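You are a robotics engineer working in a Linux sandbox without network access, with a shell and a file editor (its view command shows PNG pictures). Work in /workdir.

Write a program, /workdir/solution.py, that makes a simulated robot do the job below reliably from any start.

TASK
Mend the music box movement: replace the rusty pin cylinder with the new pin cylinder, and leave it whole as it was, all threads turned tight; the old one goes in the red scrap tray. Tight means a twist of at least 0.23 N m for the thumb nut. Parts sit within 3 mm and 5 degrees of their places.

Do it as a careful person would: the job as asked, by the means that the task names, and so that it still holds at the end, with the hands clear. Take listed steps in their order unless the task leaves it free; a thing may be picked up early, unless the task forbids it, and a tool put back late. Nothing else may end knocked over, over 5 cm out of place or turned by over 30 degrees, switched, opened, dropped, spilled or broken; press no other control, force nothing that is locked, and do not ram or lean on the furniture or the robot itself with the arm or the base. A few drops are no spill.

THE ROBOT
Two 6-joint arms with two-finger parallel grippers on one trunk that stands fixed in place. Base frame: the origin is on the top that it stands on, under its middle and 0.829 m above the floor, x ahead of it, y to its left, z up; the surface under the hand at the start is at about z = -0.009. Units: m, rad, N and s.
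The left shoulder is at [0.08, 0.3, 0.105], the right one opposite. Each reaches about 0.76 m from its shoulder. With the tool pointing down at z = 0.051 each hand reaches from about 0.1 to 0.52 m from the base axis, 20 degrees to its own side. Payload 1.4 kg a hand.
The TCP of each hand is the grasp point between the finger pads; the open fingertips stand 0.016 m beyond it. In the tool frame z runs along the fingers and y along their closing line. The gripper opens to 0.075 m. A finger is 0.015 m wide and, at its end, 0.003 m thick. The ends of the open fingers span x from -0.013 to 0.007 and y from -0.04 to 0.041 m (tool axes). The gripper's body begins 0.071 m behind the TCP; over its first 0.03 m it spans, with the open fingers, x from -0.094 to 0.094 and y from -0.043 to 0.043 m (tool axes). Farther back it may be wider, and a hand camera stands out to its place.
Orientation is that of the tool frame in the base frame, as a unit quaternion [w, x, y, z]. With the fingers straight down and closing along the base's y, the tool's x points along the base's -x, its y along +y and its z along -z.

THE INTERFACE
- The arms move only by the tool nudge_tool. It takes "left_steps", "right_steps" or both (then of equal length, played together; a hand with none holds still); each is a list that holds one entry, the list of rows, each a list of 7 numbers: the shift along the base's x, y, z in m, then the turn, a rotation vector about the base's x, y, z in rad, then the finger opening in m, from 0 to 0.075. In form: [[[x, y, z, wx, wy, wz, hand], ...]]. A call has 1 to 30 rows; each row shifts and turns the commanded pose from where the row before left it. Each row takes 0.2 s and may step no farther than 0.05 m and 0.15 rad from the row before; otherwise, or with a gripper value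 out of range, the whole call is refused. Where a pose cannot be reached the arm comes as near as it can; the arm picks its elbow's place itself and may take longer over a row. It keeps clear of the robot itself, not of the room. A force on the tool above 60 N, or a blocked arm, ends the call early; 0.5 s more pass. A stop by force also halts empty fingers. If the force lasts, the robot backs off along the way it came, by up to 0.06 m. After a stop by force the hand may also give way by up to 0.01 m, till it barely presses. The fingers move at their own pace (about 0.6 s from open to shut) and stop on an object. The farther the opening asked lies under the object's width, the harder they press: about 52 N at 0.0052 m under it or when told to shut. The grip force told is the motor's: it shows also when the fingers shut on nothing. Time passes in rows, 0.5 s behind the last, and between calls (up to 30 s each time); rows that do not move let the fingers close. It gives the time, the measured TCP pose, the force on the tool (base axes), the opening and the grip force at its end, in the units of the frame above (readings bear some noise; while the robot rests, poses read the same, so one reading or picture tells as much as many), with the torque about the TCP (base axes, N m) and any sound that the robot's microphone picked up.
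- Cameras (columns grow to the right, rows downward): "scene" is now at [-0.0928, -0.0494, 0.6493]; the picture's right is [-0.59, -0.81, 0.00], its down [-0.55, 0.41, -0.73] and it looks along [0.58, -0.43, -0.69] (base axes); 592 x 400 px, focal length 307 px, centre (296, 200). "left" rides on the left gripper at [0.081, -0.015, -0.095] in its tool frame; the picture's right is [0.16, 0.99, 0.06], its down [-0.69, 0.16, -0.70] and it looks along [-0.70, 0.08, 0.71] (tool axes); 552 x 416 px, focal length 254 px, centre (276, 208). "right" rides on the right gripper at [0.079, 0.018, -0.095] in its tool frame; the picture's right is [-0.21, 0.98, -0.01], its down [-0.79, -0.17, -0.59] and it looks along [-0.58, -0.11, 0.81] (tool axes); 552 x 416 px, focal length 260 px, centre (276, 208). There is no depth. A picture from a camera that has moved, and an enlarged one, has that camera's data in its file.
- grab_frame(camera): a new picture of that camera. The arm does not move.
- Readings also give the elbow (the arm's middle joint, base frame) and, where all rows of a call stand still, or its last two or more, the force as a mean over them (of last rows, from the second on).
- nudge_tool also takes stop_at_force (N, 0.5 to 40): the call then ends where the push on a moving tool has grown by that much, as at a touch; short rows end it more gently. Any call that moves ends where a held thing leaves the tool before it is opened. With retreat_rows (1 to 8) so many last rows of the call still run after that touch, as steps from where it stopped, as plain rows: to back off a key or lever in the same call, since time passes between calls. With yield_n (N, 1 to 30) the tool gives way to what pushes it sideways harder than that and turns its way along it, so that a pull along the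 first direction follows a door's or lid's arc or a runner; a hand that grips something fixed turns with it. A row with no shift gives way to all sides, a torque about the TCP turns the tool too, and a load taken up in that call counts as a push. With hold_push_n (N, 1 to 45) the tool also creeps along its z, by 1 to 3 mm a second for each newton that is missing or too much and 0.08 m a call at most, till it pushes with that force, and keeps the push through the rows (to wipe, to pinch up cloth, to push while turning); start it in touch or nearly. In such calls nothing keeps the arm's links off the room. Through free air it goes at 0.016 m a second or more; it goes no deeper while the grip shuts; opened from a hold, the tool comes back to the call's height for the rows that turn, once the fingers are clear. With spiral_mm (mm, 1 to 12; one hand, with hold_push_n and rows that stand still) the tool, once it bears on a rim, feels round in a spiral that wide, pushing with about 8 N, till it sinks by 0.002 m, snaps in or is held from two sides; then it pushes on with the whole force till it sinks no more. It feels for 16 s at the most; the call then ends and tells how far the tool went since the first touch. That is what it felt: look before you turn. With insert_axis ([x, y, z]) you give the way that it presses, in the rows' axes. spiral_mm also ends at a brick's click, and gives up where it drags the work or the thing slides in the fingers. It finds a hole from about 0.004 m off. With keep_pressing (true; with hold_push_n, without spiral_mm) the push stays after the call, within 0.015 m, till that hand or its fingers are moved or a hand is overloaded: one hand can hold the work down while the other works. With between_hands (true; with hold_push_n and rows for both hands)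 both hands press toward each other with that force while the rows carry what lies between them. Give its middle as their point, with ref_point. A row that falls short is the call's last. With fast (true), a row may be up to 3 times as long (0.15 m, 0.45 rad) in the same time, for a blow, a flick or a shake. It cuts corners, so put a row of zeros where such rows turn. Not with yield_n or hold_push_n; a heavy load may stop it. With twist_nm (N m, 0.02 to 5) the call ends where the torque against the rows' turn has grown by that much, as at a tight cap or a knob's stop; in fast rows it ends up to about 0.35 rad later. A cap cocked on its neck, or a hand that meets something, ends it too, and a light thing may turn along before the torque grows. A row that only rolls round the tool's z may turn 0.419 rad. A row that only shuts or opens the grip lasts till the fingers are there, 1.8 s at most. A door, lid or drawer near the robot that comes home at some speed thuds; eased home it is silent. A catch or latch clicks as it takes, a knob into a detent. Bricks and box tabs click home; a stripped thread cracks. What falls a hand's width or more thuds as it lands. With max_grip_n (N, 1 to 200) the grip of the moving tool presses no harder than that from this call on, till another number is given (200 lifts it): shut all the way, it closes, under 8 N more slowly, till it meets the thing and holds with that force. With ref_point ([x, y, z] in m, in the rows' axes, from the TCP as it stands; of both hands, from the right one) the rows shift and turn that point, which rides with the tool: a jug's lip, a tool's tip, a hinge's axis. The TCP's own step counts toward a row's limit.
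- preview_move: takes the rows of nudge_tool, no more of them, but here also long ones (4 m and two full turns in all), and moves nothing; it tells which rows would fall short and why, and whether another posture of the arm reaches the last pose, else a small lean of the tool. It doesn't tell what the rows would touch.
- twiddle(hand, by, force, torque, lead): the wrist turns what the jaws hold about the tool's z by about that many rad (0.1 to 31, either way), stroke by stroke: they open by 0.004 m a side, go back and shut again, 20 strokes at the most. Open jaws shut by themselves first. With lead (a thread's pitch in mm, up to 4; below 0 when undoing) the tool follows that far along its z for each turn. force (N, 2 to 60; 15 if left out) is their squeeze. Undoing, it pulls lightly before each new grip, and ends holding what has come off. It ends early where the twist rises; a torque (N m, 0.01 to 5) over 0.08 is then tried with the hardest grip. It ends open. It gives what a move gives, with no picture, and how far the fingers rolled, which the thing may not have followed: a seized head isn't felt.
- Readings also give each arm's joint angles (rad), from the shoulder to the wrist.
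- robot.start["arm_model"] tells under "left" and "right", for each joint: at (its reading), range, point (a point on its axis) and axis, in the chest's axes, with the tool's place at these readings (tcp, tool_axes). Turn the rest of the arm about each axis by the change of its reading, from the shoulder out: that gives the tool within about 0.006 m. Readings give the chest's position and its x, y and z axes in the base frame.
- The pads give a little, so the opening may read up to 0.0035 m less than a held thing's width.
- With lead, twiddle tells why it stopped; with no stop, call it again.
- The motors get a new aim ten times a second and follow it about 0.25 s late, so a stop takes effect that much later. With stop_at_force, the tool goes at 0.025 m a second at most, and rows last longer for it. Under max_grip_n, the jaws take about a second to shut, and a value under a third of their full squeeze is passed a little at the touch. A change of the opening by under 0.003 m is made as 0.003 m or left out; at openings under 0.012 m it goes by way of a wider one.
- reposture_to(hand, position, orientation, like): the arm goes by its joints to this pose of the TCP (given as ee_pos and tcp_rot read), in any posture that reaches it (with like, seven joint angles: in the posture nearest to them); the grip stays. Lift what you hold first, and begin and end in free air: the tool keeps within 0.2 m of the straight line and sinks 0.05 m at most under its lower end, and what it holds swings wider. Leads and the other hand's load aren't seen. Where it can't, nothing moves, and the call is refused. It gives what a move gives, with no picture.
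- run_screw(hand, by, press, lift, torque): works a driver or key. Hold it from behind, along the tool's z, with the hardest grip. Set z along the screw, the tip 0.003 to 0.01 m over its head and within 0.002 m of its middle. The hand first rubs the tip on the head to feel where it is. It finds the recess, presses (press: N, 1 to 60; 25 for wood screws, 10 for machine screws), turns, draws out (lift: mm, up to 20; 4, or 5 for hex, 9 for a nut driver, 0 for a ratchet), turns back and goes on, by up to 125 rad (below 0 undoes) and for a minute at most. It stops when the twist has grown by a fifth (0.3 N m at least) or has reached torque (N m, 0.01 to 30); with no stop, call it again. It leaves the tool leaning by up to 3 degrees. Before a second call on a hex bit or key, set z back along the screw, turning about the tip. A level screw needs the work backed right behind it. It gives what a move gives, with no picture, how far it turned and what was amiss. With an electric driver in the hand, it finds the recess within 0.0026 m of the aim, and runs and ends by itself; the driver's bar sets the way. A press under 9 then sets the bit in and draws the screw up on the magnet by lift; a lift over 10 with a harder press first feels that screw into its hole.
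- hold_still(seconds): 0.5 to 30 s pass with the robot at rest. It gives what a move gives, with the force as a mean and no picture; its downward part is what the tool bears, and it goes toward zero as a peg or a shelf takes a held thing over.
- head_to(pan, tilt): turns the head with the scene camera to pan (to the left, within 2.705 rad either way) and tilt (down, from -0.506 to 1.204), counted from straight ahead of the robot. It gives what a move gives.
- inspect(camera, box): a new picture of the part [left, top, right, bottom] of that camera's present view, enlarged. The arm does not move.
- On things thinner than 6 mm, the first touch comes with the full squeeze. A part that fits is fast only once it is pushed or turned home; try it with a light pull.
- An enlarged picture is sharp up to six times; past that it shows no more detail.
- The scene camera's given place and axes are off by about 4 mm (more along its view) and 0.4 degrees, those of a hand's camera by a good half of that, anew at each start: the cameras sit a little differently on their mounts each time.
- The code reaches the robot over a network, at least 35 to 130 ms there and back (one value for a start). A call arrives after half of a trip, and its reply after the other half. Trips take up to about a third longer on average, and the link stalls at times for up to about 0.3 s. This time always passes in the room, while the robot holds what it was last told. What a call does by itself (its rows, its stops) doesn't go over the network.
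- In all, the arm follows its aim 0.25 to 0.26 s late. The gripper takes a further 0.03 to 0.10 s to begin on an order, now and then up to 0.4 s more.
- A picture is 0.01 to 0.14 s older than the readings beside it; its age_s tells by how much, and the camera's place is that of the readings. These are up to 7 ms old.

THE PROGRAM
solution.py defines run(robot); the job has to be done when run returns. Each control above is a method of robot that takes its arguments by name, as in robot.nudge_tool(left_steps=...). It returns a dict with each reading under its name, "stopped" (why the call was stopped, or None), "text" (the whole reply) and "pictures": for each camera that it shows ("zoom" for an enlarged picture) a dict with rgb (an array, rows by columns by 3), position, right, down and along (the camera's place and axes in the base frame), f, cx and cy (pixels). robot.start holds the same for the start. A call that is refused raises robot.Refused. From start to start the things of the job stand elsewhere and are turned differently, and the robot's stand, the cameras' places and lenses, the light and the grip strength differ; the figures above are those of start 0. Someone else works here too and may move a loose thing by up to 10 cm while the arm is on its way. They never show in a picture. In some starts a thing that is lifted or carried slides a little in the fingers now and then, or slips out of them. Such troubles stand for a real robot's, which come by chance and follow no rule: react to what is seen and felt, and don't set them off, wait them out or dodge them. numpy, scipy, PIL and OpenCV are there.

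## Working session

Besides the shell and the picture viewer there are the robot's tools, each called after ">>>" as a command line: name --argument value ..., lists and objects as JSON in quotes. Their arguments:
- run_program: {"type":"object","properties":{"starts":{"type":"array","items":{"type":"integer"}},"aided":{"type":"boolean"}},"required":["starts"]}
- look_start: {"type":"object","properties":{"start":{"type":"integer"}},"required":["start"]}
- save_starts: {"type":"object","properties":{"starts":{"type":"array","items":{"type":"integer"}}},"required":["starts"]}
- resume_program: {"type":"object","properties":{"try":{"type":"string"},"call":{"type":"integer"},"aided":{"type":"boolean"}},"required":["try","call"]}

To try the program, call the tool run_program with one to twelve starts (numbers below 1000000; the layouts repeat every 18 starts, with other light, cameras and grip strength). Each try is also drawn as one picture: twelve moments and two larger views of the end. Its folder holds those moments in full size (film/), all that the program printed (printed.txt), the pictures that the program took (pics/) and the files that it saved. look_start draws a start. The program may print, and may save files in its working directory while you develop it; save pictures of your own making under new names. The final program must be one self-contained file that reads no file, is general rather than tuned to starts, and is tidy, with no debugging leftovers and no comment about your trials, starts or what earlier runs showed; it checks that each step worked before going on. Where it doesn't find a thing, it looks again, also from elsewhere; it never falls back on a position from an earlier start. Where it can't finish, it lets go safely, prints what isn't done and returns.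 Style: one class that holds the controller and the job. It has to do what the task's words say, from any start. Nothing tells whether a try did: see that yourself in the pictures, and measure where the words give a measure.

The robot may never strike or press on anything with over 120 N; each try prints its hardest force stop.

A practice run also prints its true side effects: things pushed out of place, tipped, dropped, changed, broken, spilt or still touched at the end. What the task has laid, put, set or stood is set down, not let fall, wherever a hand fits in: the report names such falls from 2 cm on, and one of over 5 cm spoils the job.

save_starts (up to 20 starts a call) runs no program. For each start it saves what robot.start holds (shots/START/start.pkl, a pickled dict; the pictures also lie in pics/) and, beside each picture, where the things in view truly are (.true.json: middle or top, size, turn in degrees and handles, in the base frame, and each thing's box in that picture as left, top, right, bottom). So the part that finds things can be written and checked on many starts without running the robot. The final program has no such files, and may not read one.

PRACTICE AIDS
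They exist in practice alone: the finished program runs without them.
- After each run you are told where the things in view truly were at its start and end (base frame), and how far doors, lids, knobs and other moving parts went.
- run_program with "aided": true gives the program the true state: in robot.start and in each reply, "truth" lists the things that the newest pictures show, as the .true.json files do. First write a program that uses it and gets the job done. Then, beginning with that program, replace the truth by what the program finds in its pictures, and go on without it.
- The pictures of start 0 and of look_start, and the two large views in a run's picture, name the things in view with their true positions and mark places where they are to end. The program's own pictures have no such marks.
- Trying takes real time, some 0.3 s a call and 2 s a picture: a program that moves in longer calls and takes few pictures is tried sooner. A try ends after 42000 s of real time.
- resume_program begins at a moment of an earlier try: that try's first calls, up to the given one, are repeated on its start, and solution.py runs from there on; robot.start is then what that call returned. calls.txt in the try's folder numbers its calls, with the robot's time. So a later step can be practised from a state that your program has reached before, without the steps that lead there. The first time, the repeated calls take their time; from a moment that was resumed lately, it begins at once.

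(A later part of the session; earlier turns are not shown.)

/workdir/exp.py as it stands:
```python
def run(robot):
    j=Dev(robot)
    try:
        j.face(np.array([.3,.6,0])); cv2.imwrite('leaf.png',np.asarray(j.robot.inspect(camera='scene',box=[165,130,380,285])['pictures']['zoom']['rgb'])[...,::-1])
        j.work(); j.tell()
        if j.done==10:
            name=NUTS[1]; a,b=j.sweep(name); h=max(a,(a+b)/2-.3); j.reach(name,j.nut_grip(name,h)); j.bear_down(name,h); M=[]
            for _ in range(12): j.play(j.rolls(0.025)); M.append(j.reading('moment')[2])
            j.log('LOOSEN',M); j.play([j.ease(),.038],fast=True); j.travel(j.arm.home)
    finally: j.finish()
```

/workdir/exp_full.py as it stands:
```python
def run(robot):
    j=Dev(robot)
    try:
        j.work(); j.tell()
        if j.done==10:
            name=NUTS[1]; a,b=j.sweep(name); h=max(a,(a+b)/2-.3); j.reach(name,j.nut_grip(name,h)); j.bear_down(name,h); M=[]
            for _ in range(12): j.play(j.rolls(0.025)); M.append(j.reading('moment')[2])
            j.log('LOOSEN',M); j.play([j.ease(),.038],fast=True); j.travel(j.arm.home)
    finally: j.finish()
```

View /workdir/runs/027_start26/leaf.png

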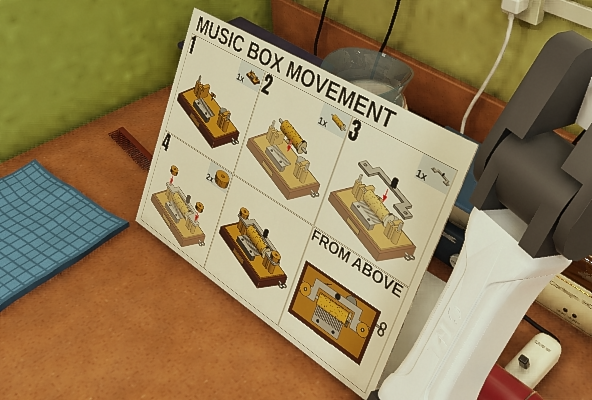

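```bash
cd /workdir && cp exp_full.py exp.py && wc -l src/*.py exp.py && cat mk.sh && cat src/a_geom.py
```

```text
  419 src/a_geom.py
   52 src/b_parts.py
  446 src/c_job.py
  526 src/d_job.py
  133 src/x_core.py
    9 src/y_setup.py
   80 src/z_dev.py
    9 exp.py
 1674 total
#!/bin/bash
cd /workdir; cat src/a_geom.py src/b_parts.py src/c_job.py src/d_job.py src/z_dev.py exp.py > solution.py; python3 -m py_compile solution.py; date
from contextlib import suppress
from itertools import groupby
from types import SimpleNamespace

import cv2
import numpy as np
from scipy.spatial import KDTree
from scipy.spatial.transform import Rotation

MM = 0.001
UP = np.array([0.0, 0.0, 1.0])
TONES = np.float32([[0.33, 1.2, 0.4], [0.34, -1.2, 0.4], [0.33, 0, -0.8]])  # rgb to grey, red-green, yellow-blue


# ---------------------------------------------------------------- poses

def turn(vector):
    return Rotation.from_rotvec(vector).as_matrix()


def turn_of(matrix):
    return Rotation.from_matrix(matrix[:3, :3]).as_rotvec()


def pose(place=(0, 0, 0), axes=None):
    out = np.eye(4)
    out[:3, 3] = place
    if axes is not None:
        out[:3, :3] = axes[:3, :3]
    return out


def flat(place, yaw):
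    return pose(place, turn(yaw * UP))


def inverse(frame):
    return pose(-frame[:3, :3].T @ frame[:3, 3], frame[:3, :3].T)


def carry(frame, points):
    return np.asarray(points, float) @ frame[:3, :3].T + frame[:3, 3]


def shifted(frame, shift, spin=(0, 0, 0)):
    return pose(frame[:3, 3] + shift, turn(spin) @ frame[:3, :3])


def between(start, end):
    """Shift and rotation vector, in base axes, that lead from one pose to the other."""
    return np.r_[end[:3, 3] - start[:3, 3], turn_of(end[:3, :3] @ start[:3, :3].T)]


def yaw_of(frame):
    """Heading of a frame, taken from its y axis."""
    return np.arctan2(-frame[0, 1], frame[1, 1])


def wrap(angle, period=2 * np.pi):
    return (angle + period / 2) % period - period / 2


def length(vector):
    return np.linalg.norm(vector, axis=-1)


def unit(vector):
    return vector / np.maximum(length(vector)[..., None], 1e-12)


# ---------------------------------------------------------------- shapes

def prism(*rings):
    """Convex solid through rings of corners (mm): its planes, and its edges with their two faces' normals."""
    rings = np.asarray(rings, float) * MM
    nexts, count = np.roll(rings, -1, 1), rings.shape[1]
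    cap = np.tile(np.cross(rings[0], nexts[0]).sum(0), (1, count, 1))
    normals = unit(np.vstack([cap, np.cross(nexts[1:] - rings[:-1], rings[1:] - nexts[:-1]), cap]))
    on = np.vstack([rings[:1], (rings[1:] + nexts[1:] + rings[:-1] + nexts[:-1]) / 4, rings[-1:]])
    normals *= np.sign(np.sum(normals * (on - rings.mean((0, 1))), 2))[..., None]
    around = np.stack([rings, nexts, normals[:-1], normals[1:]], 2)
    upward = np.stack([rings[:-1], rings[1:], normals[1:-1], np.roll(normals[1:-1], 1, 1)], 2)
    faces = slice(count - 1, 1 - count)
    return {"normals": normals.reshape(-1, 3)[faces], "offsets": np.sum(normals * on, 2).ravel()[faces],
            "edges": np.vstack([around, upward]).reshape(-1, 4, 3), "corners": rings.reshape(-1, 3)}


def oblong(x0, x1, y0, y1, z):
    return [(x0, y0, z), (x1, y0, z), (x1, y1, z), (x0, y1, z)]


def box(x0, x1, y0, y1, z0, z1):
    return prism(oblong(x0, x1, y0, y1, z0), oblong(x0, x1, y0, y1, z1))


def open_box(x, y, height, wall):
    """A floor and four walls that reach x and y from the origin."""
    return [box(-x, x, -y, y, 0, wall), *[box(s * x, s * (x - wall), -y, y, 0, height) for s in (-1, 1)],
            *[box(-x, x, s * y, s * (y - wall), 0, height) for s in (-1, 1)]]


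def rounded_box(x0, x1, y0, y1, z0, z1, radius):
    quarter = np.linspace(0, np.pi / 2, 4)
    angles = np.concatenate([quarter + k * np.pi / 2 for k in (2, 3, 0, 1)])
    rings = []
    for z, lifts in ((z0 + radius, quarter - np.pi / 2), (z1 - radius, quarter)):
        middles = np.repeat(oblong(x0 + radius, x1 - radius, y0 + radius, y1 - radius, z), 4, 0)
        for lift in 0.9 * lifts:
            rings.append(middles + radius * np.c_[np.cos(lift) * np.cos(angles), np.cos(lift) * np.sin(angles),
                                                  np.full(16, np.sin(lift))])
    return prism(*rings)


def circle(a, b, radius, level):
    count = 48 if radius > 8 else 20
    angles = np.arange(count) * 2 * np.pi / count
    radius = radius * (1 + (np.pi / count) ** 2 / 3)
    return np.c_[a + radius * np.cos(angles), b + radius * np.sin(angles), np.full(count, level)]


def post(x, y, radius, z0, z1):
    return prism(circle(x, y, radius, z0), circle(x, y, radius, z1))


def roller(x, z, radius, y0, y1):
    return prism(circle(x, z, radius, y0)[:, [0, 2, 1]], circle(x, z, radius, y1)[:, [0, 2, 1]])


def scaled(shape, scale):
    return [{"normals": s["normals"], "offsets": s["offsets"] * scale, "corners": s["corners"] * scale,
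             "edges": s["edges"] * np.array([scale, scale, 1, 1])[:, None]} for s in shape]


def placed(shape, frame):
    """A shape moved to a pose."""
    axes = frame[:3, :3].T
    return [{"normals": s["normals"] @ axes, "offsets": s["offsets"] + s["normals"] @ axes @ frame[:3, 3],
             "edges": s["edges"] @ axes + np.outer([1, 1, 0, 0], frame[:3, 3]), "corners": carry(frame, s["corners"])}
            for s in shape]


def lattice(x, y, step=0.005):
    """Level points within x and y of the origin."""
    return np.mgrid[-x:x + 1e-6:step, -y:y + 1e-6:step, :1].reshape(3, -1).T


def corners(shape, frame):
    return carry(frame, np.concatenate([solid["corners"] for solid in shape]))


def skin(shape, spacing=0.005):
    """Points spread along the edges of a shape."""
    ends = np.concatenate([solid["edges"][:, :2] for solid in shape])
    points = np.concatenate([np.linspace(a, b, 2 + int(length(b - a) / spacing)) for a, b in ends])
    return points[np.unique(np.round(points / (0.6 * spacing)), axis=0, return_index=True)[1]]


def clearance(points, bodies):
    """How near each set of points comes to the bodies, whose solids count as boxes."""
    gap = np.full(points.shape[:-2], 1.0)
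    for shape, frame in bodies:
        local = carry(inverse(frame), points)
        for solid in shape:
            outside = np.maximum(solid["corners"].min(0) - local, local - solid["corners"].max(0))
            gap = np.minimum(gap, (length(np.maximum(outside, 0)) + np.minimum(outside.max(-1), 0)).min(-1))
    return gap


def hidden(points, eye, bodies):
    """Which points lie behind any of the bodies, each a (shape, pose), as seen from the eye."""
    out = np.zeros(len(points), bool)
    for shape, frame in bodies:
        back = inverse(frame)
        start = carry(back, points)
        rays = unit(carry(back, eye) - start)
        for solid in shape:
            middle = solid["corners"].mean(0)
            reach = length(solid["corners"] - middle).max()
            near = np.flatnonzero(~out & (length(np.cross(middle - start, rays)) < reach))
            room = solid["offsets"] - 0.03 * MM - start[near] @ solid["normals"].T
            rate = rays[near] @ solid["normals"].T + 1e-12
            enter = np.where(rate < 0, room / rate, 0).max(1, initial=0)
            out[near] = enter < np.where(rate > 0, room / rate, np.inf).min(1, initial=np.inf)
    return out


# ---------------------------------------------------------------- pictures

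def make_view(picture, camera=None):
    if camera is None:
        camera = pose(picture["position"], Rotation.from_matrix(
            np.c_[picture["right"], picture["down"], picture["along"]]).as_matrix())
    rgb = np.asarray(picture["rgb"], np.uint8)
    tones = cv2.GaussianBlur(rgb.astype(np.float32), (0, 0), 0.7) @ TONES
    return {"rgb": rgb, "tones": tones, "camera": camera, "f": picture["f"],
            "centre": np.array([picture["cx"] - 0.5, picture["cy"] - 0.5]), "size": np.array(rgb.shape[1::-1])}


def project(view, points):
    local = carry(inverse(view["camera"]), points)
    return view["centre"] + view["f"] * local[..., :2] / np.maximum(local[..., 2:], 0.01)


def on_level(view, pixels, height):
    """Where the rays of these pixels meet a level plane."""
    flat_rays = (np.asarray(pixels, float) - view["centre"]) / view["f"]
    rays = np.concatenate([flat_rays, np.ones_like(flat_rays[..., :1])], -1) @ view["camera"][:3, :3].T
    eye = view["camera"][:3, 3]
    return eye + rays * (height - eye[2]) / np.minimum(rays[..., 2:], -0.02)


def within(view, pixels, margin=3):
    return np.all((pixels > margin) & (pixels < view["size"] - 1 - margin), -1)


def shown(view, points, bodies):
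    """Which points lie in the picture, and not behind any of the bodies."""
    inside = within(view, project(view, points))
    inside[inside] = ~hidden(points[inside], view["camera"][:3, 3], bodies)
    return inside


def pick(image, pixels):
    pixels = np.float32(pixels)
    rows = pixels.reshape(len(pixels), -1, 2)
    got = cv2.remap(image, rows[..., 0], rows[..., 1], cv2.INTER_LINEAR, borderMode=cv2.BORDER_REPLICATE)
    return got.reshape(pixels.shape[:-1] + image.shape[2:])


def outline(view, shape, frame, others=(), spacing=4):
    """Points along the edges of a shape that the view shows, and the edges' directions, in the shape's axes."""
    edges = np.concatenate([solid["edges"] for solid in shape])
    eye = carry(inverse(frame), view["camera"][:3, 3])
    facing = np.sum(edges[:, 2:] * (eye - edges[:, :1]), 2) > 0
    sharp = np.sum(edges[:, 2] * edges[:, 3], 1) < 0.7
    keep = (facing[:, 0] ^ facing[:, 1]) | (sharp & facing[:, 0])
    ends = project(view, carry(frame, edges[:, :2]))
    spans = np.minimum(length(ends[:, 1] - ends[:, 0]), 1500) * keep
    total = np.cumsum(spans)
    marks = np.arange(spacing / 2, total[-1], spacing)
    index = np.searchsorted(total, marks)
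    along = edges[index, 1] - edges[index, 0]
    share = ((total[index] - marks) / spans[index])[:, None]
    points = edges[index, 1] - along * share
    proud = points + 0.02 * MM * (edges[index, 2] + edges[index, 3])
    keep = shown(view, carry(frame, proud), [(shape, frame), *others])
    outline.last = (index[keep], share[keep])  # DEV
    return points[keep], unit(along[keep])


def across(view, points, directions):
    """Pixels of edge points, and the edges' normals in the picture."""
    pixels = project(view, points)
    along = unit(project(view, points + 0.1 * MM * directions) - pixels)
    return pixels, np.c_[-along[:, 1], along[:, 0]]


def nearest_edges(view, pixels, normals, reach):
    """For each edge point, the distance along its normal to the likeliest edge, and that edge's weight."""
    steps = np.arange(-np.ceil(reach) - 2, np.ceil(reach) + 3)
    line = pixels[:, None] + steps[:, None] * normals[:, None]
    side = 1.5 * np.c_[-normals[:, 1], normals[:, 0]][:, None]
    profile = sum(pick(view["tones"], line + k * side) for k in (-1, 0, 1)) / 3
    slope = length(profile[:, 2:] - profile[:, :-2])
    before, here, after = slope[:, :-2], slope[:, 1:-1], slope[:, 2:]
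    contrast = here / (profile[:, 2:-2, 0] + 40)
    strength = contrast ** 2 / (contrast ** 2 + 0.1 ** 2) * ((here >= before) & (here > after))
    best = np.argmax(strength * (1 + contrast) * np.exp(-(steps[2:-2] / reach) ** 2), 1)
    at = np.arange(len(best)), best
    fine = (before[at] - after[at]) / np.minimum(2 * (before[at] + after[at] - 2 * here[at]), -1e-6)
    return steps[2:-2][best] + np.clip(fine, -0.5, 0.5), strength[at]


def fit(views, shape, guess, leeway, others=(), reaches=(8, 5, 3, 2), start=None):
    """Moves a shape till its edges lie on the pictures' edges.

    leeway: how far the guess may be off along and about each base axis.
    Returns the pose and the share of the outline that the pictures bear out.
    """
    frame, stiff, support = guess if start is None else start, np.diag(1 / np.square(leeway)), 0.0
    for reach in reaches:
        matches = []
        for view in views:
            points, directions = outline(view, shape, frame, others)
            if len(points) >= 8:
                pixels, normals = across(view, carry(frame, points), directions @ frame[:3, :3].T)
                offset, weight = nearest_edges(view, pixels, normals, reach)
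                matches.append((view, points, pixels + offset[:, None] * normals, normals, weight))
        if not matches:
            return frame, 0.0
        for _ in range(5):
            matrix, pull, borne = stiff.copy(), stiff @ between(frame, guess), []
            for view, points, targets, normals, weight in matches:
                world = carry(frame, points)
                local = carry(inverse(view["camera"]), world)
                miss = np.sum((targets - project(view, world)) * normals, 1)
                slope = np.c_[normals, -np.sum(normals * local[:, :2], 1) / local[:, 2]]
                slope = slope * view["f"] / local[:, 2:] @ view["camera"][:3, :3].T
                rows = np.c_[slope, np.cross(world - frame[:3, 3], slope)]
                trust = 0.2 * weight / (1 + (miss / (0.4 * reach)) ** 2) ** 2
                matrix += rows.T @ (rows * trust[:, None])
                pull += rows.T @ (trust * miss)
                borne.append(weight * np.exp(-(miss / 1.5) ** 2))
            step = np.linalg.solve(matrix, pull)
            frame = shifted(frame, step[:3], step[3:])
        support = float(np.concatenate(borne).mean())
    return frame, support


def edge_maps(view):
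    """For eight directions, how clearly an edge runs across each (half-size picture)."""
    if "maps" not in view:
        tones = view["tones"]
        gx, gy = (cv2.Sobel(tones, -1, k, 1 - k) / (4 * (tones[..., :1] + 40)) for k in (1, 0))
        xx, xy, yy = (cv2.pyrDown(np.sum(a * b, 2)) for a, b in ((gx, gx), (gx, gy), (gy, gy)))
        view["maps"] = []
        for angle in np.arange(8) * np.pi / 8:
            c, s = np.float32([np.cos(2 * angle), np.sin(2 * angle)])
            clear = np.maximum((xx - yy) * c + 2 * xy * s, 0) / (xx + yy + 1e-9)
            strength = clear ** 3 * (xx + yy) / (xx + yy + 0.08 ** 2)
            view["maps"].append(cv2.GaussianBlur(strength, (0, 0), 0.7))
    return view["maps"]


def best_shifts(view, pixels, normals, radius, count):
    """The shifts in the picture that lay most of the edge points on edges: (score, shift) pairs."""
    r = max(1, int(radius / 2))
    maps = [cv2.copyMakeBorder(m, r, r, r, r, cv2.BORDER_CONSTANT, value=0.1) for m in edge_maps(view)]
    bins = np.round(np.arctan2(normals[:, 1], normals[:, 0]) * 8 / np.pi).astype(int) % 8
    votes = np.zeros((2 * r + 1, 2 * r + 1), np.float32)
    for (u, v), k in zip(np.round(pixels / 2).astype(int), bins):
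        votes += maps[k][v:v + 2 * r + 1, u:u + 2 * r + 1]
    found = []
    for _ in range(count):
        _, score, _, at = cv2.minMaxLoc(votes)
        found.append((score / len(pixels), 2.0 * (np.array(at) - r)))
        cv2.circle(votes, at, 3, 0, -1)
    return found


def search(view, shape, guesses, radius, others=(), count=3, level=True):
    """The best starting poses within radius (m) of the guesses, shifted on the level or across the view."""
    found = []
    for guess in guesses:
        points, directions = outline(view, shape, guess, others, 5)
        if len(points) < 8:
            continue
        world = carry(guess, points)
        middle = world.mean(0)
        per_pixel = carry(inverse(view["camera"]), middle)[2] / view["f"]
        pixels, normals = across(view, world, directions @ guess[:3, :3].T)
        for score, shift in best_shifts(view, pixels, normals, min(radius / per_pixel, 400), count):
            if level:
                move = on_level(view, project(view, middle) + shift, middle[2]) - middle
            else:
                move = view["camera"][:3, :2] @ shift * per_pixel
            found.append((score, shifted(guess, move)))
    return [frame for _, frame in sorted(found, key=lambda pair: -pair[0])[:count]]


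def best_fit(view, shape, starts, leeway, others, guess=None):
    """Fits from each start, and refines the best. Without a guess, each start is its own."""
    fits = [(*fit([view], shape, s if guess is None else guess, leeway, others, (8, 5, 3), s), s) for s in starts]
    if not fits:
        return guess, 0.0
    found, _, start = max(fits, key=lambda entry: entry[1])
    return fit([view], shape, start if guess is None else guess, leeway, others, (5, 3, 2), found)


def standing_out(view, shape, middle, yaws, known, grounds, count=4):
    """Level poses round the middle at which something of this shape differs from the grounds, the best first.

    known: bodies to pass over. grounds: for each kind of ground, points that mostly show it.
    """
    step, reach = 0.002, 90
    cells = np.moveaxis(np.mgrid[-reach:reach + 1, -reach:reach + 1, :1], 0, -1)[:, :, 0] * step + middle
    points = cells + shape[0]["corners"].mean(0) * UP
    tints = np.log(np.float32(view["rgb"]) + 20) @ (TONES * np.float32([0.4, 1, 1]))
    odd = np.ones(cells.shape[:2])
    for ground in grounds:
        ground = ground[shown(view, ground, known)]
        if len(ground) > 5:
            tint = np.median(pick(tints, project(view, ground)), 0)
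            odd = np.minimum(odd, np.maximum(length(pick(tints, project(view, points)) - tint) / 0.2 - 0.8, 0))
    odd[~shown(view, points.reshape(-1, 3), known).reshape(odd.shape)] = 0.25
    top = pick(view["rgb"], project(view, points))  # DEV
    scores = []
    for yaw in yaws:
        plan = np.zeros((91, 91))
        for solid in shape:
            rim = np.int32(np.round(carry(flat(0, yaw), solid["corners"])[:, 1::-1] / step) + 45)
            cv2.fillConvexPoly(plan, cv2.convexHull(rim), 1)
        ring = cv2.dilate(plan, np.ones((9, 9))) - cv2.dilate(plan, np.ones((3, 3)))
        scores.append(cv2.filter2D(odd, -1, plan / plan.sum() - 0.7 * ring / ring.sum()))
    best, found = np.max(scores, 0), []
    while len(found) < count and best.max() > 0.4:
        column, row = cv2.minMaxLoc(best)[3]
        standing_out.scores = ([] if not found else standing_out.scores) + [round(float(best.max()), 2)]; standing_out.maps = top, odd  # DEV
        found.append(flat(cells[row, column], yaws[np.argmax([score[row, column] for score in scores])]))
        cv2.circle(best, (column, row), 14, 0, -1)
    return found


def green(rgb):
    red, leaf, blue = np.moveaxis(np.float32(rgb), -1, 0)
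    return (leaf > 1.04 * red) & (leaf > 0.92 * blue) & (blue > 0.4 * leaf)


def patches(view, mask, height):
    """The mask's patches laid on a level plane: pose, width and length of the oblong round each, and its area."""
    mask = cv2.morphologyEx(np.uint8(mask), cv2.MORPH_OPEN, np.ones((2, 2)))
    found = []
    for contour in cv2.findContours(mask, cv2.RETR_EXTERNAL, cv2.CHAIN_APPROX_SIMPLE)[0]:
        if cv2.arcLength(contour, True) > 80:
            hull = cv2.convexHull(np.float32(on_level(view, contour[:, 0], height)[:, :2]))
            middle, size, angle = cv2.minAreaRect(hull)
            yaw = wrap(np.radians(angle) + (size[0] > size[1]) * np.pi / 2, np.pi)
            found.append((flat((*middle, height), yaw), *sorted(size), cv2.contourArea(hull)))
    return found
```

```bash
cd /workdir && cat src/b_parts.py && cat src/c_job.py
```

```text
# ---------------------------------------------------------------- the parts, in mm at their nominal size
# The movement's axes: origin on its underside midway between the studs, x away from the comb, y away from the key.

SIDES = (-1, 1)
MOVEMENT = [
    rounded_box(-55.35, 44.9, -81.2, 81.2, 0.4, 18.9, 3.35), box(-47.5, 39.9, -73.9, 73.9, 21.1, 21.2),  # base
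    box(-41.9, -29.15, -27.1, 31, 21.2, 33.7), box(-29.15, -9.5, -27.1, 31, 32.5, 33.7),  # comb
    *[post(-35.25, y, 2.75, 33.7, 34.3) for y in (-15.3, 19)], post(27.3, -26, 11, 21.2, 34),  # screws, spring drum
    *[solid for s in SIDES for solid in (
        post(0, 63 * s, 6.65, 21.2, 46.2),  # pillar and stud
        prism(*[circle(0, 63 * s, r, z) for r, z in ((2.85, 46.2), (2.85, 60.8), (1.95, 62.35))]),
        box(-8.35, 26.6, 40.4 * s, 49.6 * s, 21.2, 39.6), box(-8.3, 8.3, 51.35 * s, 55.2 * s, 21.2, 45.9),  # bearing
        box(-8.35, -3.45, 40.4 * s, 49.6 * s, 39.6, 45.9), box(3.45, 26.6, 40.4 * s, 49.6 * s, 39.6, 45.9))]]
KEEPER = [
    box(17.15, 28.5, -39.3, 39.3, 0, 4.2), post(22.85, 0, 5.5, 4.2, 19.2),
    *[solid for s in SIDES for solid in (
        box(-10.45, 10.45, 39.3 * s, 72.45 * s, 0, 4.2), box(10.45, 28.5, 39.3 * s, 50.4 * s, 0, 4.2),
        post(0, 63 * s, 3.7, 3, 4.21))]]
CYLINDER = [roller(0, 0, 11.4, -30.45, 33.3), roller(0, 0, 13.5, -35.5, -30.45), roller(0, 0, 2.8, -50, 50)]
NUT = [post(0, 0, 11.95, -9.55, 0), post(0, 0, 5.4, -12.5, -9.55), post(0, 0, 3.1, -12.51, 0.01)]
BOARD = [
    box(-100, 100, -190.5, 190.5, -7.5, -0.5), box(-93.6, 93.6, -184.2, 184.2, -0.1, 0),  # plank, green mat
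    *[solid for s in SIDES for solid in (  # the new cylinder's cradle
        box(39.5, 56.6, -119.4 + 39.2 * s, -119.4 + 48.6 * s, 0, 19.3),
        box(39.5, 44.7, -119.4 + 39.2 * s, -119.4 + 48.6 * s, 19.3, 26.3),
        box(51.4, 56.6, -119.4 + 39.2 * s, -119.4 + 48.6 * s, 19.3, 26.3),
        box(39.5, 56.6, -119.4 + 51.1 * s, -119.4 + 55.2 * s, 0, 26.4))]]
KEY = [box(5, 43, -110, -81, 0, 24)]
BEHIND = [box(135, 400, -400, 400, 0, 100)]  # room left for whatever stands behind the board
TIPS = np.array([-1.5, 0, 16]) * MM  # the middle of the fingertips in the tool's axes


def part(**measures):
    return SimpleNamespace(**{name: np.multiply(value, MM) for name, value in measures.items()})


def fingers(opening, ends_only=False):
    """The fingers, and the gripper's body, in the tool's axes."""
    half, solids = opening / 2 / MM, []
    for s in SIDES:
        rings = [oblong(x0, x1, s * (half + y0), s * (half + y1), z) for x0, x1, y0, y1, z in (
            (-6.8, 4.8, 0, 3, 16), (-30.3, 5.4, 0.7, 7.5, -11.2), (-46.6, 5.4, 2, 15.3, -30), (-55, 6, 2, 32, -71))]
        tip, middle, root = (prism(a, b) for a, b in zip(rings, rings[1:]))
        solids += [{**tip, "edges": tip["edges"][np.r_[0:4, 8:12]]}, {**middle, "edges": middle["edges"][8:]}]
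        solids += [] if ends_only else [root]
    return solids + ([] if ends_only else [box(-80, 5, -50, 50, -110, -68)])


def hand_down(yaw):
    return turn(yaw * UP) @ np.diag([-1.0, 1.0, -1.0])


# ---------------------------------------------------------------- the job

NUTS = ("key side nut", "far side nut")
CYLINDERS = ("rusty cylinder", "new cylinder")
SHAPES = {"board": BOARD, "movement": MOVEMENT, "keeper": KEEPER,
          **dict.fromkeys(NUTS, NUT), **dict.fromkeys(CYLINDERS, CYLINDER)}
# seat: a part's place in the movement; loose: how far over that it rests unscrewed; way_in: the heights through which
# it is lowered; end: how far from its middle it bears; lying: its height on the mat; tips: where the fingertips go;
# width: what is then between them.
PARTS = {
    "keeper": part(seat=(0, 0, 46.4), loose=0, way_in=(21, 8, -3), end=63, lying=0, tips=(22.85, 0, 8.2), width=11),
    **{name: part(seat=(0, 63 * s, 63.3), loose=5.75, way_in=(17, 2.5), end=0, lying=12.5, tips=(0, 0, -8), width=23.9)
       for name, s in zip(NUTS, SIDES)},
    **{name: part(seat=(0, 0, 42.4), loose=0, way_in=(11, -3), end=45, lying=12.3, tips=(0, 0, -5.5), width=22.8)
       for name in CYLINDERS}}
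CRADLE = np.array([48.2, -119.3, 22.2]) * MM
PITCH = 1 * MM / (2 * np.pi)  # the threads' rise for each radian
TIGHT, TWIST = 0.28, 0.44  # N m over the twist of a free nut: the least that is taken as tight, and what is tried for
ROLL = 2.02  # how far the wrist is rolled either way
CLEAR = 0.112  # the hand's height over the mat on its ways
SEEN = 0.5  # the share of an outline that a picture has to bear out
PLAY = np.array([5, 11, 0, -14, 10, 11, 9]) * 1e-3  # how far friction lets each joint trail (rad)
DOUBT = np.array([1, 1, 0, 1, 4, 4, 4, 1, 1, 1])  # how far each joint, and the arm's foot along x, y, z, may read wrong
REST = np.zeros(6)


def rise(height):
    return np.r_[height * UP, 0, 0, 0]


class Repair:
    def __init__(self, robot):
        self.robot = robot
        self.arms = {side: SimpleNamespace(side=side, model=robot.start["arm_model"][side], offsets=0 * DOUBT,
                                           sway=np.zeros((3, 2)), lens=make_view(robot.start["pictures"][side]), opening=0.06, ready=False)
                     for side in ("right", "left")}
        self.arm = self.arms["right"]
        self.take(robot.start)
        for arm in self.arms.values():
            arm.aim, arm.home = arm.read, shifted(arm.read, (-0.08, 0, 0.02))
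            arm.mount = arm.given_mount = inverse(arm.read) @ arm.lens["camera"]
        self.scene = make_view(robot.start["pictures"]["scene"])
        self.things = {}  # name: what holds it, and its pose there
        self.scale, self.mat, self.tray = 1.0, 0.004, None

    # ------------------------------------------------------------ the arms

    def take(self, reply):
        self.reply = reply
        for side, arm in self.arms.items():
            axes = Rotation.from_quat(np.roll(reply[side + "_tcp_rot"], -1)).as_matrix()
            arm.read = pose(reply[side + "_ee_pos"], axes)
            arm.jacobian = self.chain(arm.model, reply[side + "_joint angles"])[1]

    def reading(self, name):
        return self.reply[f"{self.arm.side}_{name}"]

    def chain(self, model, angles):
        """The tool's pose at these joint angles, and its shift and turn for a turn of each joint."""
        frame, axes, points = pose(self.reply["chest position"]), [], []
        turns = turn(np.subtract(angles, model["at"])[:, None] * model["axis"])
        for axis, point, spin in zip(model["axis"], model["point"], turns):
            axes.append(frame[:3, :3] @ axis)
            points.append(carry(frame, point))
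            frame = frame @ pose(point - spin @ point, spin)
        tool = frame @ pose(model["tcp"], np.transpose(model["tool_axes"]))
        return tool, np.c_[np.cross(axes, tool[:3, 3] - points), axes].T

    def outward(self, frame):
        return frame[:2, 3] - self.arm.model["point"][0][:2]

    def bearing(self, frame):
        """The heading at which the wrist has as much room to roll either way."""
        return np.arctan2(*self.outward(frame)[::-1])

    def error_effects(self):
        """The tool's shift and turn for an error in each of the doubtful readings."""
        return np.c_[self.arm.jacobian, np.eye(6, 3)] * DOUBT

    def error(self, read):
        """The shift and turn from a pose as read to the true one. Part of it, the sway, changes as the wrist rolls."""
        roll = self.roll(read)
        sway = turn(self.bearing(read) * UP) @ self.arm.sway @ (np.cos(roll), np.sin(roll))
        return np.reshape(self.error_effects() @ self.arm.offsets + np.r_[sway, 0, 0, 0], (2, 3))

    def believe(self, hand):
        """Takes this as the hand's true pose."""
        self.arm.offsets = self.arm.offsets + np.linalg.pinv(self.error_effects()) @ between(self.frame("hand"), hand)

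    def as_read(self, frame):
        return shifted(frame, *-self.error(shifted(frame, *-self.error(frame))))

    def roll(self, frame):
        return wrap(yaw_of(frame) - self.bearing(frame))

    def reaches(self, frame):
        goal, model = self.as_read(frame), self.arm.model
        limits = 0.99 * np.transpose(model["range"])
        angles = np.array([self.bearing(goal), *model["at"][1:6], -self.roll(goal)])
        for _ in range(10):
            angles = np.clip(angles, *limits)
            tool, jacobian = self.chain(model, angles)
            miss = between(tool, goal)
            if length(miss) < 0.001:
                return length(self.outward(goal)) > 0.165
            angles = angles + np.clip(np.linalg.pinv(jacobian) @ miss, -0.5, 0.5)
        return False

    def feasible(self, frame):
        """The pose with the wrist rolled no farther than it goes, and leant outward as far as the arm needs."""
        roll = self.roll(self.as_read(frame))
        frame = shifted(frame, 0, (np.clip(roll, -ROLL, ROLL) - roll) * UP)
        if length(self.outward(frame)) < 0.3:
            return frame
        axis = np.cross([*unit(self.outward(frame)), 0], UP)
        return next(filter(self.reaches, (shifted(frame, 0, a * axis) for a in np.arange(0, 0.7, 0.04))), frame)

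    # ------------------------------------------------------------ moving

    def play(self, rows, **options):
        """Runs rows, each a step of the hand or a new opening of the fingers. Tells why they stopped."""
        arm, steps = self.arm, []
        aim, opening = arm.aim, arm.opening
        for row in rows:
            if np.isscalar(row):
                opening, row = row, REST
            steps.append([*map(float, row), float(opening)])
            aim = shifted(aim, row[:3], row[3:])
        self.take(self.robot.nudge_tool(**{arm.side + "_steps": [steps]}, **options))
        astray = self.reply["stopped"] or "out of reach" in self.reply["text"]
        arm.aim, arm.opening = arm.read if astray else aim, opening
        for name in self.held():
            if self.reading("opening") < 0.5 * PARTS[name].width:
                self.note(name, self.frame(name), "room")
                raise LookupError(f"the {name} slipped out of the fingers")
        return self.reply["stopped"]

    def way(self, *goals, pace=0.03):
        """Rows that lead the hand through these poses."""
        aims, start = [self.arm.aim], self.frame("aim")
        for end in goals:
            roll = np.diff([self.bearing(f) + self.roll(f) for f in (start, end)])[0]
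            shift, lean = np.split(between(shifted(start, 0, roll * UP), end), 2)
            count = int(np.ceil(max(1, length(shift) / pace, (abs(roll) + length(lean)) / (10 * pace))))
            for share in np.arange(1, count + 1) / count:
                frame = shifted(shifted(start, share * shift, share * roll * UP), 0, share * lean)
                aims.append(self.as_read(self.feasible(frame)))
            start = end
        steps = [between(a, b) for a, b in zip(aims, aims[1:])]
        return [part for step in steps for n in [1 + int(length(step[3:]) / 0.33)] for part in [step / n] * n]

    def quiver(self, first=2.2, count=10):
        """Rows of a fading to and fro, which frees the joints from their friction."""
        swings = np.r_[0, np.linspace(first, 0.8, count) * (-1) ** np.arange(count, 0, -1), 0]
        return [self.arm.jacobian @ PLAY * step for step in np.diff(swings)]

    def go(self, *goals, pace=0.03):
        rows = self.way(*goals, pace=pace)
        while rows and not self.play(rows[:30], fast=True):
            del rows[:30]

    def above(self, frame):
        return shifted(frame, max(self.mat + CLEAR - frame[2, 3], 0) * UP)

    def travel(self, goal):
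        """Up, across and down to a pose in free air. What the hand misses by, beyond friction, is an error in its aim."""
        self.go(self.above(self.frame("hand")), self.above(goal), goal)
        miss = self.ease()[:3]
        if length(self.reading("ft_force")) < 10:
            self.arm.aim = shifted(self.arm.aim, miss - np.clip(miss, -0.007, 0.007))

    def ease(self):
        """A row that takes all push and twist off the hand."""
        return between(self.arm.aim, self.arm.read)

    def settle(self, goal, tolerance=1.3 * MM):
        """Brings the hand to rest at a pose. Unless something is in the way, the miss shows where it really aims."""
        for _ in range(3):
            self.play(self.way(goal) + self.quiver(), fast=True)
            miss = self.ease()
            self.log('settle', miss[:3] * 1000, np.degrees(miss[3:]), 'F%.1f' % length(self.reading("ft_force")))  # DEV
            if length(self.reading("ft_force")) > 4 and length(miss[:3]) > 0.003:
                return
            self.arm.aim = shifted(self.arm.aim, np.clip(0.6 * miss[:3], -0.003, 0.003), 0.5 * miss[3:])
            if length(between(self.frame("hand"), goal)[:3] * [1, 1, 0.5]) < tolerance:
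                return

    def glide(self, height):
        """Straight up or down, slowly, and quivering so that the hand keeps to the line."""
        rows = self.way(shifted(self.frame("aim"), height * UP), pace=0.002) + [REST] * 2
        self.play(np.add(rows, self.quiver(1.0, len(rows) - 1)), fast=True)

    def hover(self, frame):
        self.travel(self.above(pose(frame[:3, 3], hand_down(self.bearing(frame)))))

    def use(self, side):
        """Goes on with that arm. At first it learns how its camera sits and how far its joints read wrong."""
        if self.arm.side != side and self.arm.ready:
            self.travel(self.arm.home)
        self.arm = self.arms[side]
        if not self.arm.ready:
            self.hover(self.frame("movement"))
            self.calibrate()
            self.overlook()
            self.arm.ready = True

    # ------------------------------------------------------------ where things are

    @staticmethod
    def need(result, trouble):
        if not result:
            raise RuntimeError(trouble)
        return result

    def frame(self, name):
        if name == "room":
            return np.eye(4)
        if name in ("hand", "aim"):
            told = self.arm.read if name == "hand" else self.arm.aim
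            return shifted(told, *self.error(told))
        holder, local = self.things[name]
        return self.frame(holder) @ local

    def holder(self, name):
        return self.things[name][0]

    def held(self):
        return [name for name in self.things if self.holder(name) == "hand"]

    def note(self, name, frame, holder=None):
        holder = holder or self.holder(name)
        self.things[name] = holder, inverse(self.frame(holder)) @ frame

    def shape(self, name):
        return self.tray if name == "tray" else scaled(SHAPES[name], self.scale)

    def seat(self, name, height=0.0):
        return self.frame("movement") @ pose(PARTS[name].seat * self.scale + height * UP)

    def level(self, name):
        frame = self.frame(name)
        return flat(frame[:3, 3], yaw_of(frame))

    def height(self, name):
        """How far a part is over its seat."""
        return self.frame(name)[2, 3] - self.seat(name)[2, 3]

    def misfit(self, name, target):
        """Shift and turn from a part to a target, without the turn of a round part about its own axis."""
        frame = self.frame(name)
        miss = between(frame, target)
        if name != "keeper":
            axis = 2 if name in NUTS else 1
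            miss[3:] = np.cross(frame[:3, axis], target[:3, axis])
        return miss

    def bodies(self, *but):
        return [(self.shape(name), self.frame(name)) for name in self.things if name not in but]

    def screens(self, name):
        """What may hide a thing."""
        return self.bodies(name, "board", "tray") + [(fingers(self.reading("opening")), self.frame("hand"))]

    def obstacles(self, *but):
        return self.bodies("board", *but) + [(self.shape("board")[2:] + BEHIND, self.frame("board")),
                                             (scaled(KEY, self.scale), self.frame("movement"))]

    # ------------------------------------------------------------ seeing

    def look(self, points=None, margin=0.008, scene=False):
        """A new picture, enlarged to these points."""
        arm = self.arm
        lens = self.scene if scene else {**arm.lens, "camera": self.frame("hand") @ arm.mount}
        pixels = np.array([[0, 0], lens["size"]])
        if points is not None:
            around = np.reshape(points, (-1, 1, 3)) + margin * np.array(oblong(-1, 1, -1, 1, 0))
            pixels = np.clip(project(lens, around.reshape(-1, 3)), *pixels)
        size = np.round(lens["size"] * np.clip(np.max(np.ptp(pixels, axis=0) / lens["size"]), 1 / 6, 1))
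        corner = np.clip(np.round((pixels.max(0) + pixels.min(0) - size) / 2), 0, lens["size"] - size)
        reply = self.robot.inspect(camera="scene" if scene else arm.side, box=[int(v) for v in (*corner, *corner + size)])
        view = make_view(reply["pictures"]["zoom"])
        if not scene:
            arm.read = view["camera"] @ inverse(arm.given_mount)
            view["camera"] = self.frame("hand") @ arm.mount
        return view

    def face(self, point):
        x, y, z = point - self.scene["camera"][:3, 3]
        self.take(self.robot.head_to(pan=float(np.arctan2(y, x)), tilt=float(min(np.arctan2(-z, np.hypot(x, y)), 1.2))))
        self.take(self.robot.hold_still(seconds=0.5))
        self.scene = make_view(self.robot.grab_frame(camera="scene")["pictures"]["scene"])

    def calibrate(self):
        """Finds the camera's place on the hand from how it sees the fingers."""
        shape = fingers(self.reading("opening"), True)
        view = {**self.look(corners(shape, self.frame("hand")), 0.004), "camera": self.arm.given_mount}
        starts = search(view, shape, [np.eye(4)], 0.008, level=False)
        found, support = best_fit(view, shape, starts, [0.003] * 3 + [1e-5] * 3, (), np.eye(4))
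        self.log('calib', found[:3, 3] * 1000, round(support, 2))  # DEV
        if support > 0.4:
            self.arm.mount = inverse(found) @ self.arm.given_mount

    def match(self, view, name, leeway):
        """The pose near the known one at which the view shows a thing best, and how well it shows there."""
        shape, known, others = self.shape(name), self.frame(name), self.screens(name)
        ray = unit(known[:3, 3] - view["camera"][:3, 3])
        spins = (-1, -0.5, 0, 0.5, 1) if leeway[5] > 0.04 else (0,)
        guesses = [shifted(known, depth * leeway[2] * ray, spin * leeway[5] * UP)
                   for depth in (-2, -1, 0, 1, 2) for spin in spins]
        starts = search(view, shape, guesses, 3 * leeway[0], others, level=False)
        found, support = best_fit(view, shape, starts, leeway, others, known)
        d = between(known, found); self.log(name[:8], d[:3] * 1000, np.degrees(d[3:]), 'S%.2f' % support, 'hand', (inverse(self.frame("hand")) @ found)[:3, 3] * 1000)  # DEV
        return found, support

    def sight(self, shift=0.004, lean=0.015):
        """Looks at the movement. It stands level, so what differs in height and lean is the arm's error.

        When an arm sees it for the first time, all that differs is taken as that arm's error.
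        """
        view = self.look(corners(self.shape("movement"), self.frame("movement")), 2.5 * shift)
        found, support = self.match(view, "movement", np.repeat([shift, lean], 3))
        if support < SEEN + 0.15:
            wider = self.match(view, "movement", [0.01, 0.01, shift, 2 * lean, 2 * lean, 0.12])
            found, support = max((found, support), wider, key=lambda pair: pair[1])
        if support < SEEN + 0.06:
            return None
        if self.arm.ready:
            self.note("movement", flat((*found[:2, 3], self.mat), yaw_of(found)))
        self.believe(self.frame("movement") @ inverse(found) @ self.frame("hand"))
        view["camera"] = self.frame("hand") @ self.arm.mount
        return view

    def overlook(self):
        """Looks at the movement from above. If it is gone from there, the head's camera looks for it."""
        for _ in range(3):
            self.hover(self.frame("movement") @ pose((-0.02, 0, 0)))
            view = self.sight(0.008, 0.02 if self.arm.ready else 0.06)
            if view:
                return view
            self.travel(self.arm.home)
            self.find_movement()
        raise RuntimeError("the hand's camera does not show the movement")

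    def measure(self, name, view=None, shift=0.002, lean=0.002, yaw=0.02):
        """Corrects a part's pose from a picture. Tells how well it showed, or 0 if it did not."""
        own = view is None
        view = view or self.look(corners(self.shape(name), self.frame(name)), 0.004 + 3 * shift)
        leeway = [shift, shift, min(shift, 0.003), lean, lean, 0.001 if name in NUTS else yaw]
        found, support = self.match(view, name, leeway)
        if support < SEEN:
            return 0.0
        if own and self.holder(name) == "movement":
            slide = between(self.frame(name), found)[:3] * [1, 1, 0]
            self.note("movement", shifted(self.frame("movement"), slide))
        self.note(name, found)
        return support

    # ------------------------------------------------------------ finding

    def find_mat(self):
        for side in (-0.15, 0.25, -0.5):
            self.face(np.array([0.33, side, 0]))
            mats = [patch for patch in patches(self.scene, green(cv2.blur(self.scene["rgb"], (3, 3))), self.mat)
                    if 0.1 < patch[1] < 0.3 and 0.15 < patch[2] < 0.6 and length(patch[0][:2, 3]) < 0.65]
            if mats:
                return max(mats, key=lambda patch: patch[3])[0]
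        raise RuntimeError("the repair board is not in sight")

    def find_movement(self):
        """Finds the movement on the mat with the head's camera, and its size from the height that it seems to have."""
        mat, shape = self.find_mat(), self.shape("movement")
        for name in self.things:
            if self.holder(name) == "movement":
                shape = shape + placed(self.shape(name), self.things[name][1])
        leeway = [0.02, 0.02, 0.03, 0.005, 0.005, 0.1]
        spots = [mat @ pose((x, y, 0)) for x in (-0.05, 0.05) for y in np.arange(-2, 3) * 0.1]
        for yaws in (np.arange(-3, 4) * 0.1, np.arange(63) * 0.1):
            view = self.look(carry(mat, oblong(-0.13, 0.2, -0.26, 0.26, 0)), scene=True)
            starts = search(view, shape, [spot @ flat(0, yaw) for spot in spots for yaw in yaws], 0.06, count=6)
            found, support = best_fit(view, shape, starts, leeway, ())
            self.log('scene movement', found[:3, 3] * 1000, round(support, 2))  # DEV
            view = self.look(corners(shape, found), 0.015, scene=True)
            eye = view["camera"][:3, 3]
            guesses = [shifted(found, share * (found[:3, 3] - eye)) for share in (-0.03, -0.015, 0, 0.015, 0.03)]
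            found, support = best_fit(view, shape, search(view, shape, guesses, 0.01, level=False), leeway, ())
            self.log('scene movement', found[:3, 3] * 1000, round(support, 2))  # DEV
            if support > SEEN:
                share = (eye[2] - self.mat) / (eye[2] - found[2, 3])
                self.note("movement", flat(eye + share * (found[:3, 3] - eye), yaw_of(found)), "room")
                return share
        raise RuntimeError("the movement is not in sight")

    def find_board(self):
        mat, shape = self.find_mat(), self.shape("board")
        view = self.look(carry(mat, oblong(-0.13, 0.15, -0.26, 0.26, 0)), scene=True)
        guesses = [mat @ flat((0, y, 0), end + yaw) for y in (-0.06, -0.02, 0.02, 0.06) for end in (0, np.pi)
                   for yaw in np.arange(-3, 4) * 0.015]
        others = self.bodies("board")
        starts = search(view, shape, guesses, 0.03, others, 6)
        found, support = best_fit(view, shape, starts, [0.01, 0.01, 0.002, 0.005, 0.005, 0.03], others)
        self.log('scene board', found[:3, 3] * 1000, np.degrees([yaw_of(found)]), round(support, 2))  # DEV
        self.note("board", flat((*found[:2, 3], self.mat), yaw_of(found)), "room")
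        return view

    def spot_tray(self, view):
        """Looks for a red patch of the tray's size. How red it shows depends on the camera, so several hues are tried."""
        hue, saturation, _ = cv2.split(cv2.cvtColor(np.float32(cv2.blur(view["rgb"], (3, 3))), cv2.COLOR_RGB2HSV))
        trays = [(frame, width, span) for limit in range(-4, 24, 3)
                 for frame, width, span, area in patches(view, ((hue + 30) % 360 < limit + 30) & (saturation > 0.4),
                                                         self.mat + 0.014)
                 if 0.055 < width < 0.098 and 0.11 < span < 0.175 and area > 0.88 * width * span
                 and length(frame[:2, 3] - self.frame("board")[:2, 3]) < 0.28
                 and length(frame[:2, 3] - self.frame("movement")[:2, 3]) > 0.07]
        self.log('tray', len(trays), [np.r_[t[0][:2, 3] * 1000, np.degrees(yaw_of(t[0])), t[1] * 1000, t[2] * 1000] for t in trays[len(trays) // 2:][:1]])  # DEV
        if trays:
            frame, width, span = trays[len(trays) // 2]
            self.tray = open_box(width / 2 / MM, span / 2 / MM, 17, 3)
            self.note("tray", flat((*frame[:2, 3], self.mat), yaw_of(frame)), "room")
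        return bool(trays)

    def lookouts(self, name):
        """Hovers where a thing was seen last, then over the board and round it."""
        spots = [self.frame(name)] if name in self.things else []
        spots += [self.frame("board") @ pose((x, y, 0)) for x, y in (
            (-0.03, -0.11), (0.06, -0.11), (-0.06, 0.08), (0.04, 0.08), (-0.02, -0.2), (-0.13, 0))]
        for spot in spots:
            span = length(self.outward(spot))
            self.hover(shifted(spot, [*self.outward(spot) * (np.clip(span, 0.2, 0.4) / span - 1), 0]))
            yield spot

    def find_tray(self):
        for _ in self.lookouts("tray"):
            if self.spot_tray(self.look()) or self.spot_tray(self.look(self.frame("board")[:3, 3], 0.25, scene=True)):
                return
        raise RuntimeError("the scrap tray is not in sight")

    def survey(self):
        for name in ("keeper", "rusty cylinder", *NUTS):
            self.things[name] = "movement", pose(PARTS[name].seat)
        self.scale *= self.find_movement()
        for name in ("keeper", "rusty cylinder", *NUTS):
            self.note(name, self.seat(name))
        self.spot_tray(self.find_board())
        self.note("new cylinder", self.frame("board") @ pose(CRADLE * self.scale), "room")
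```

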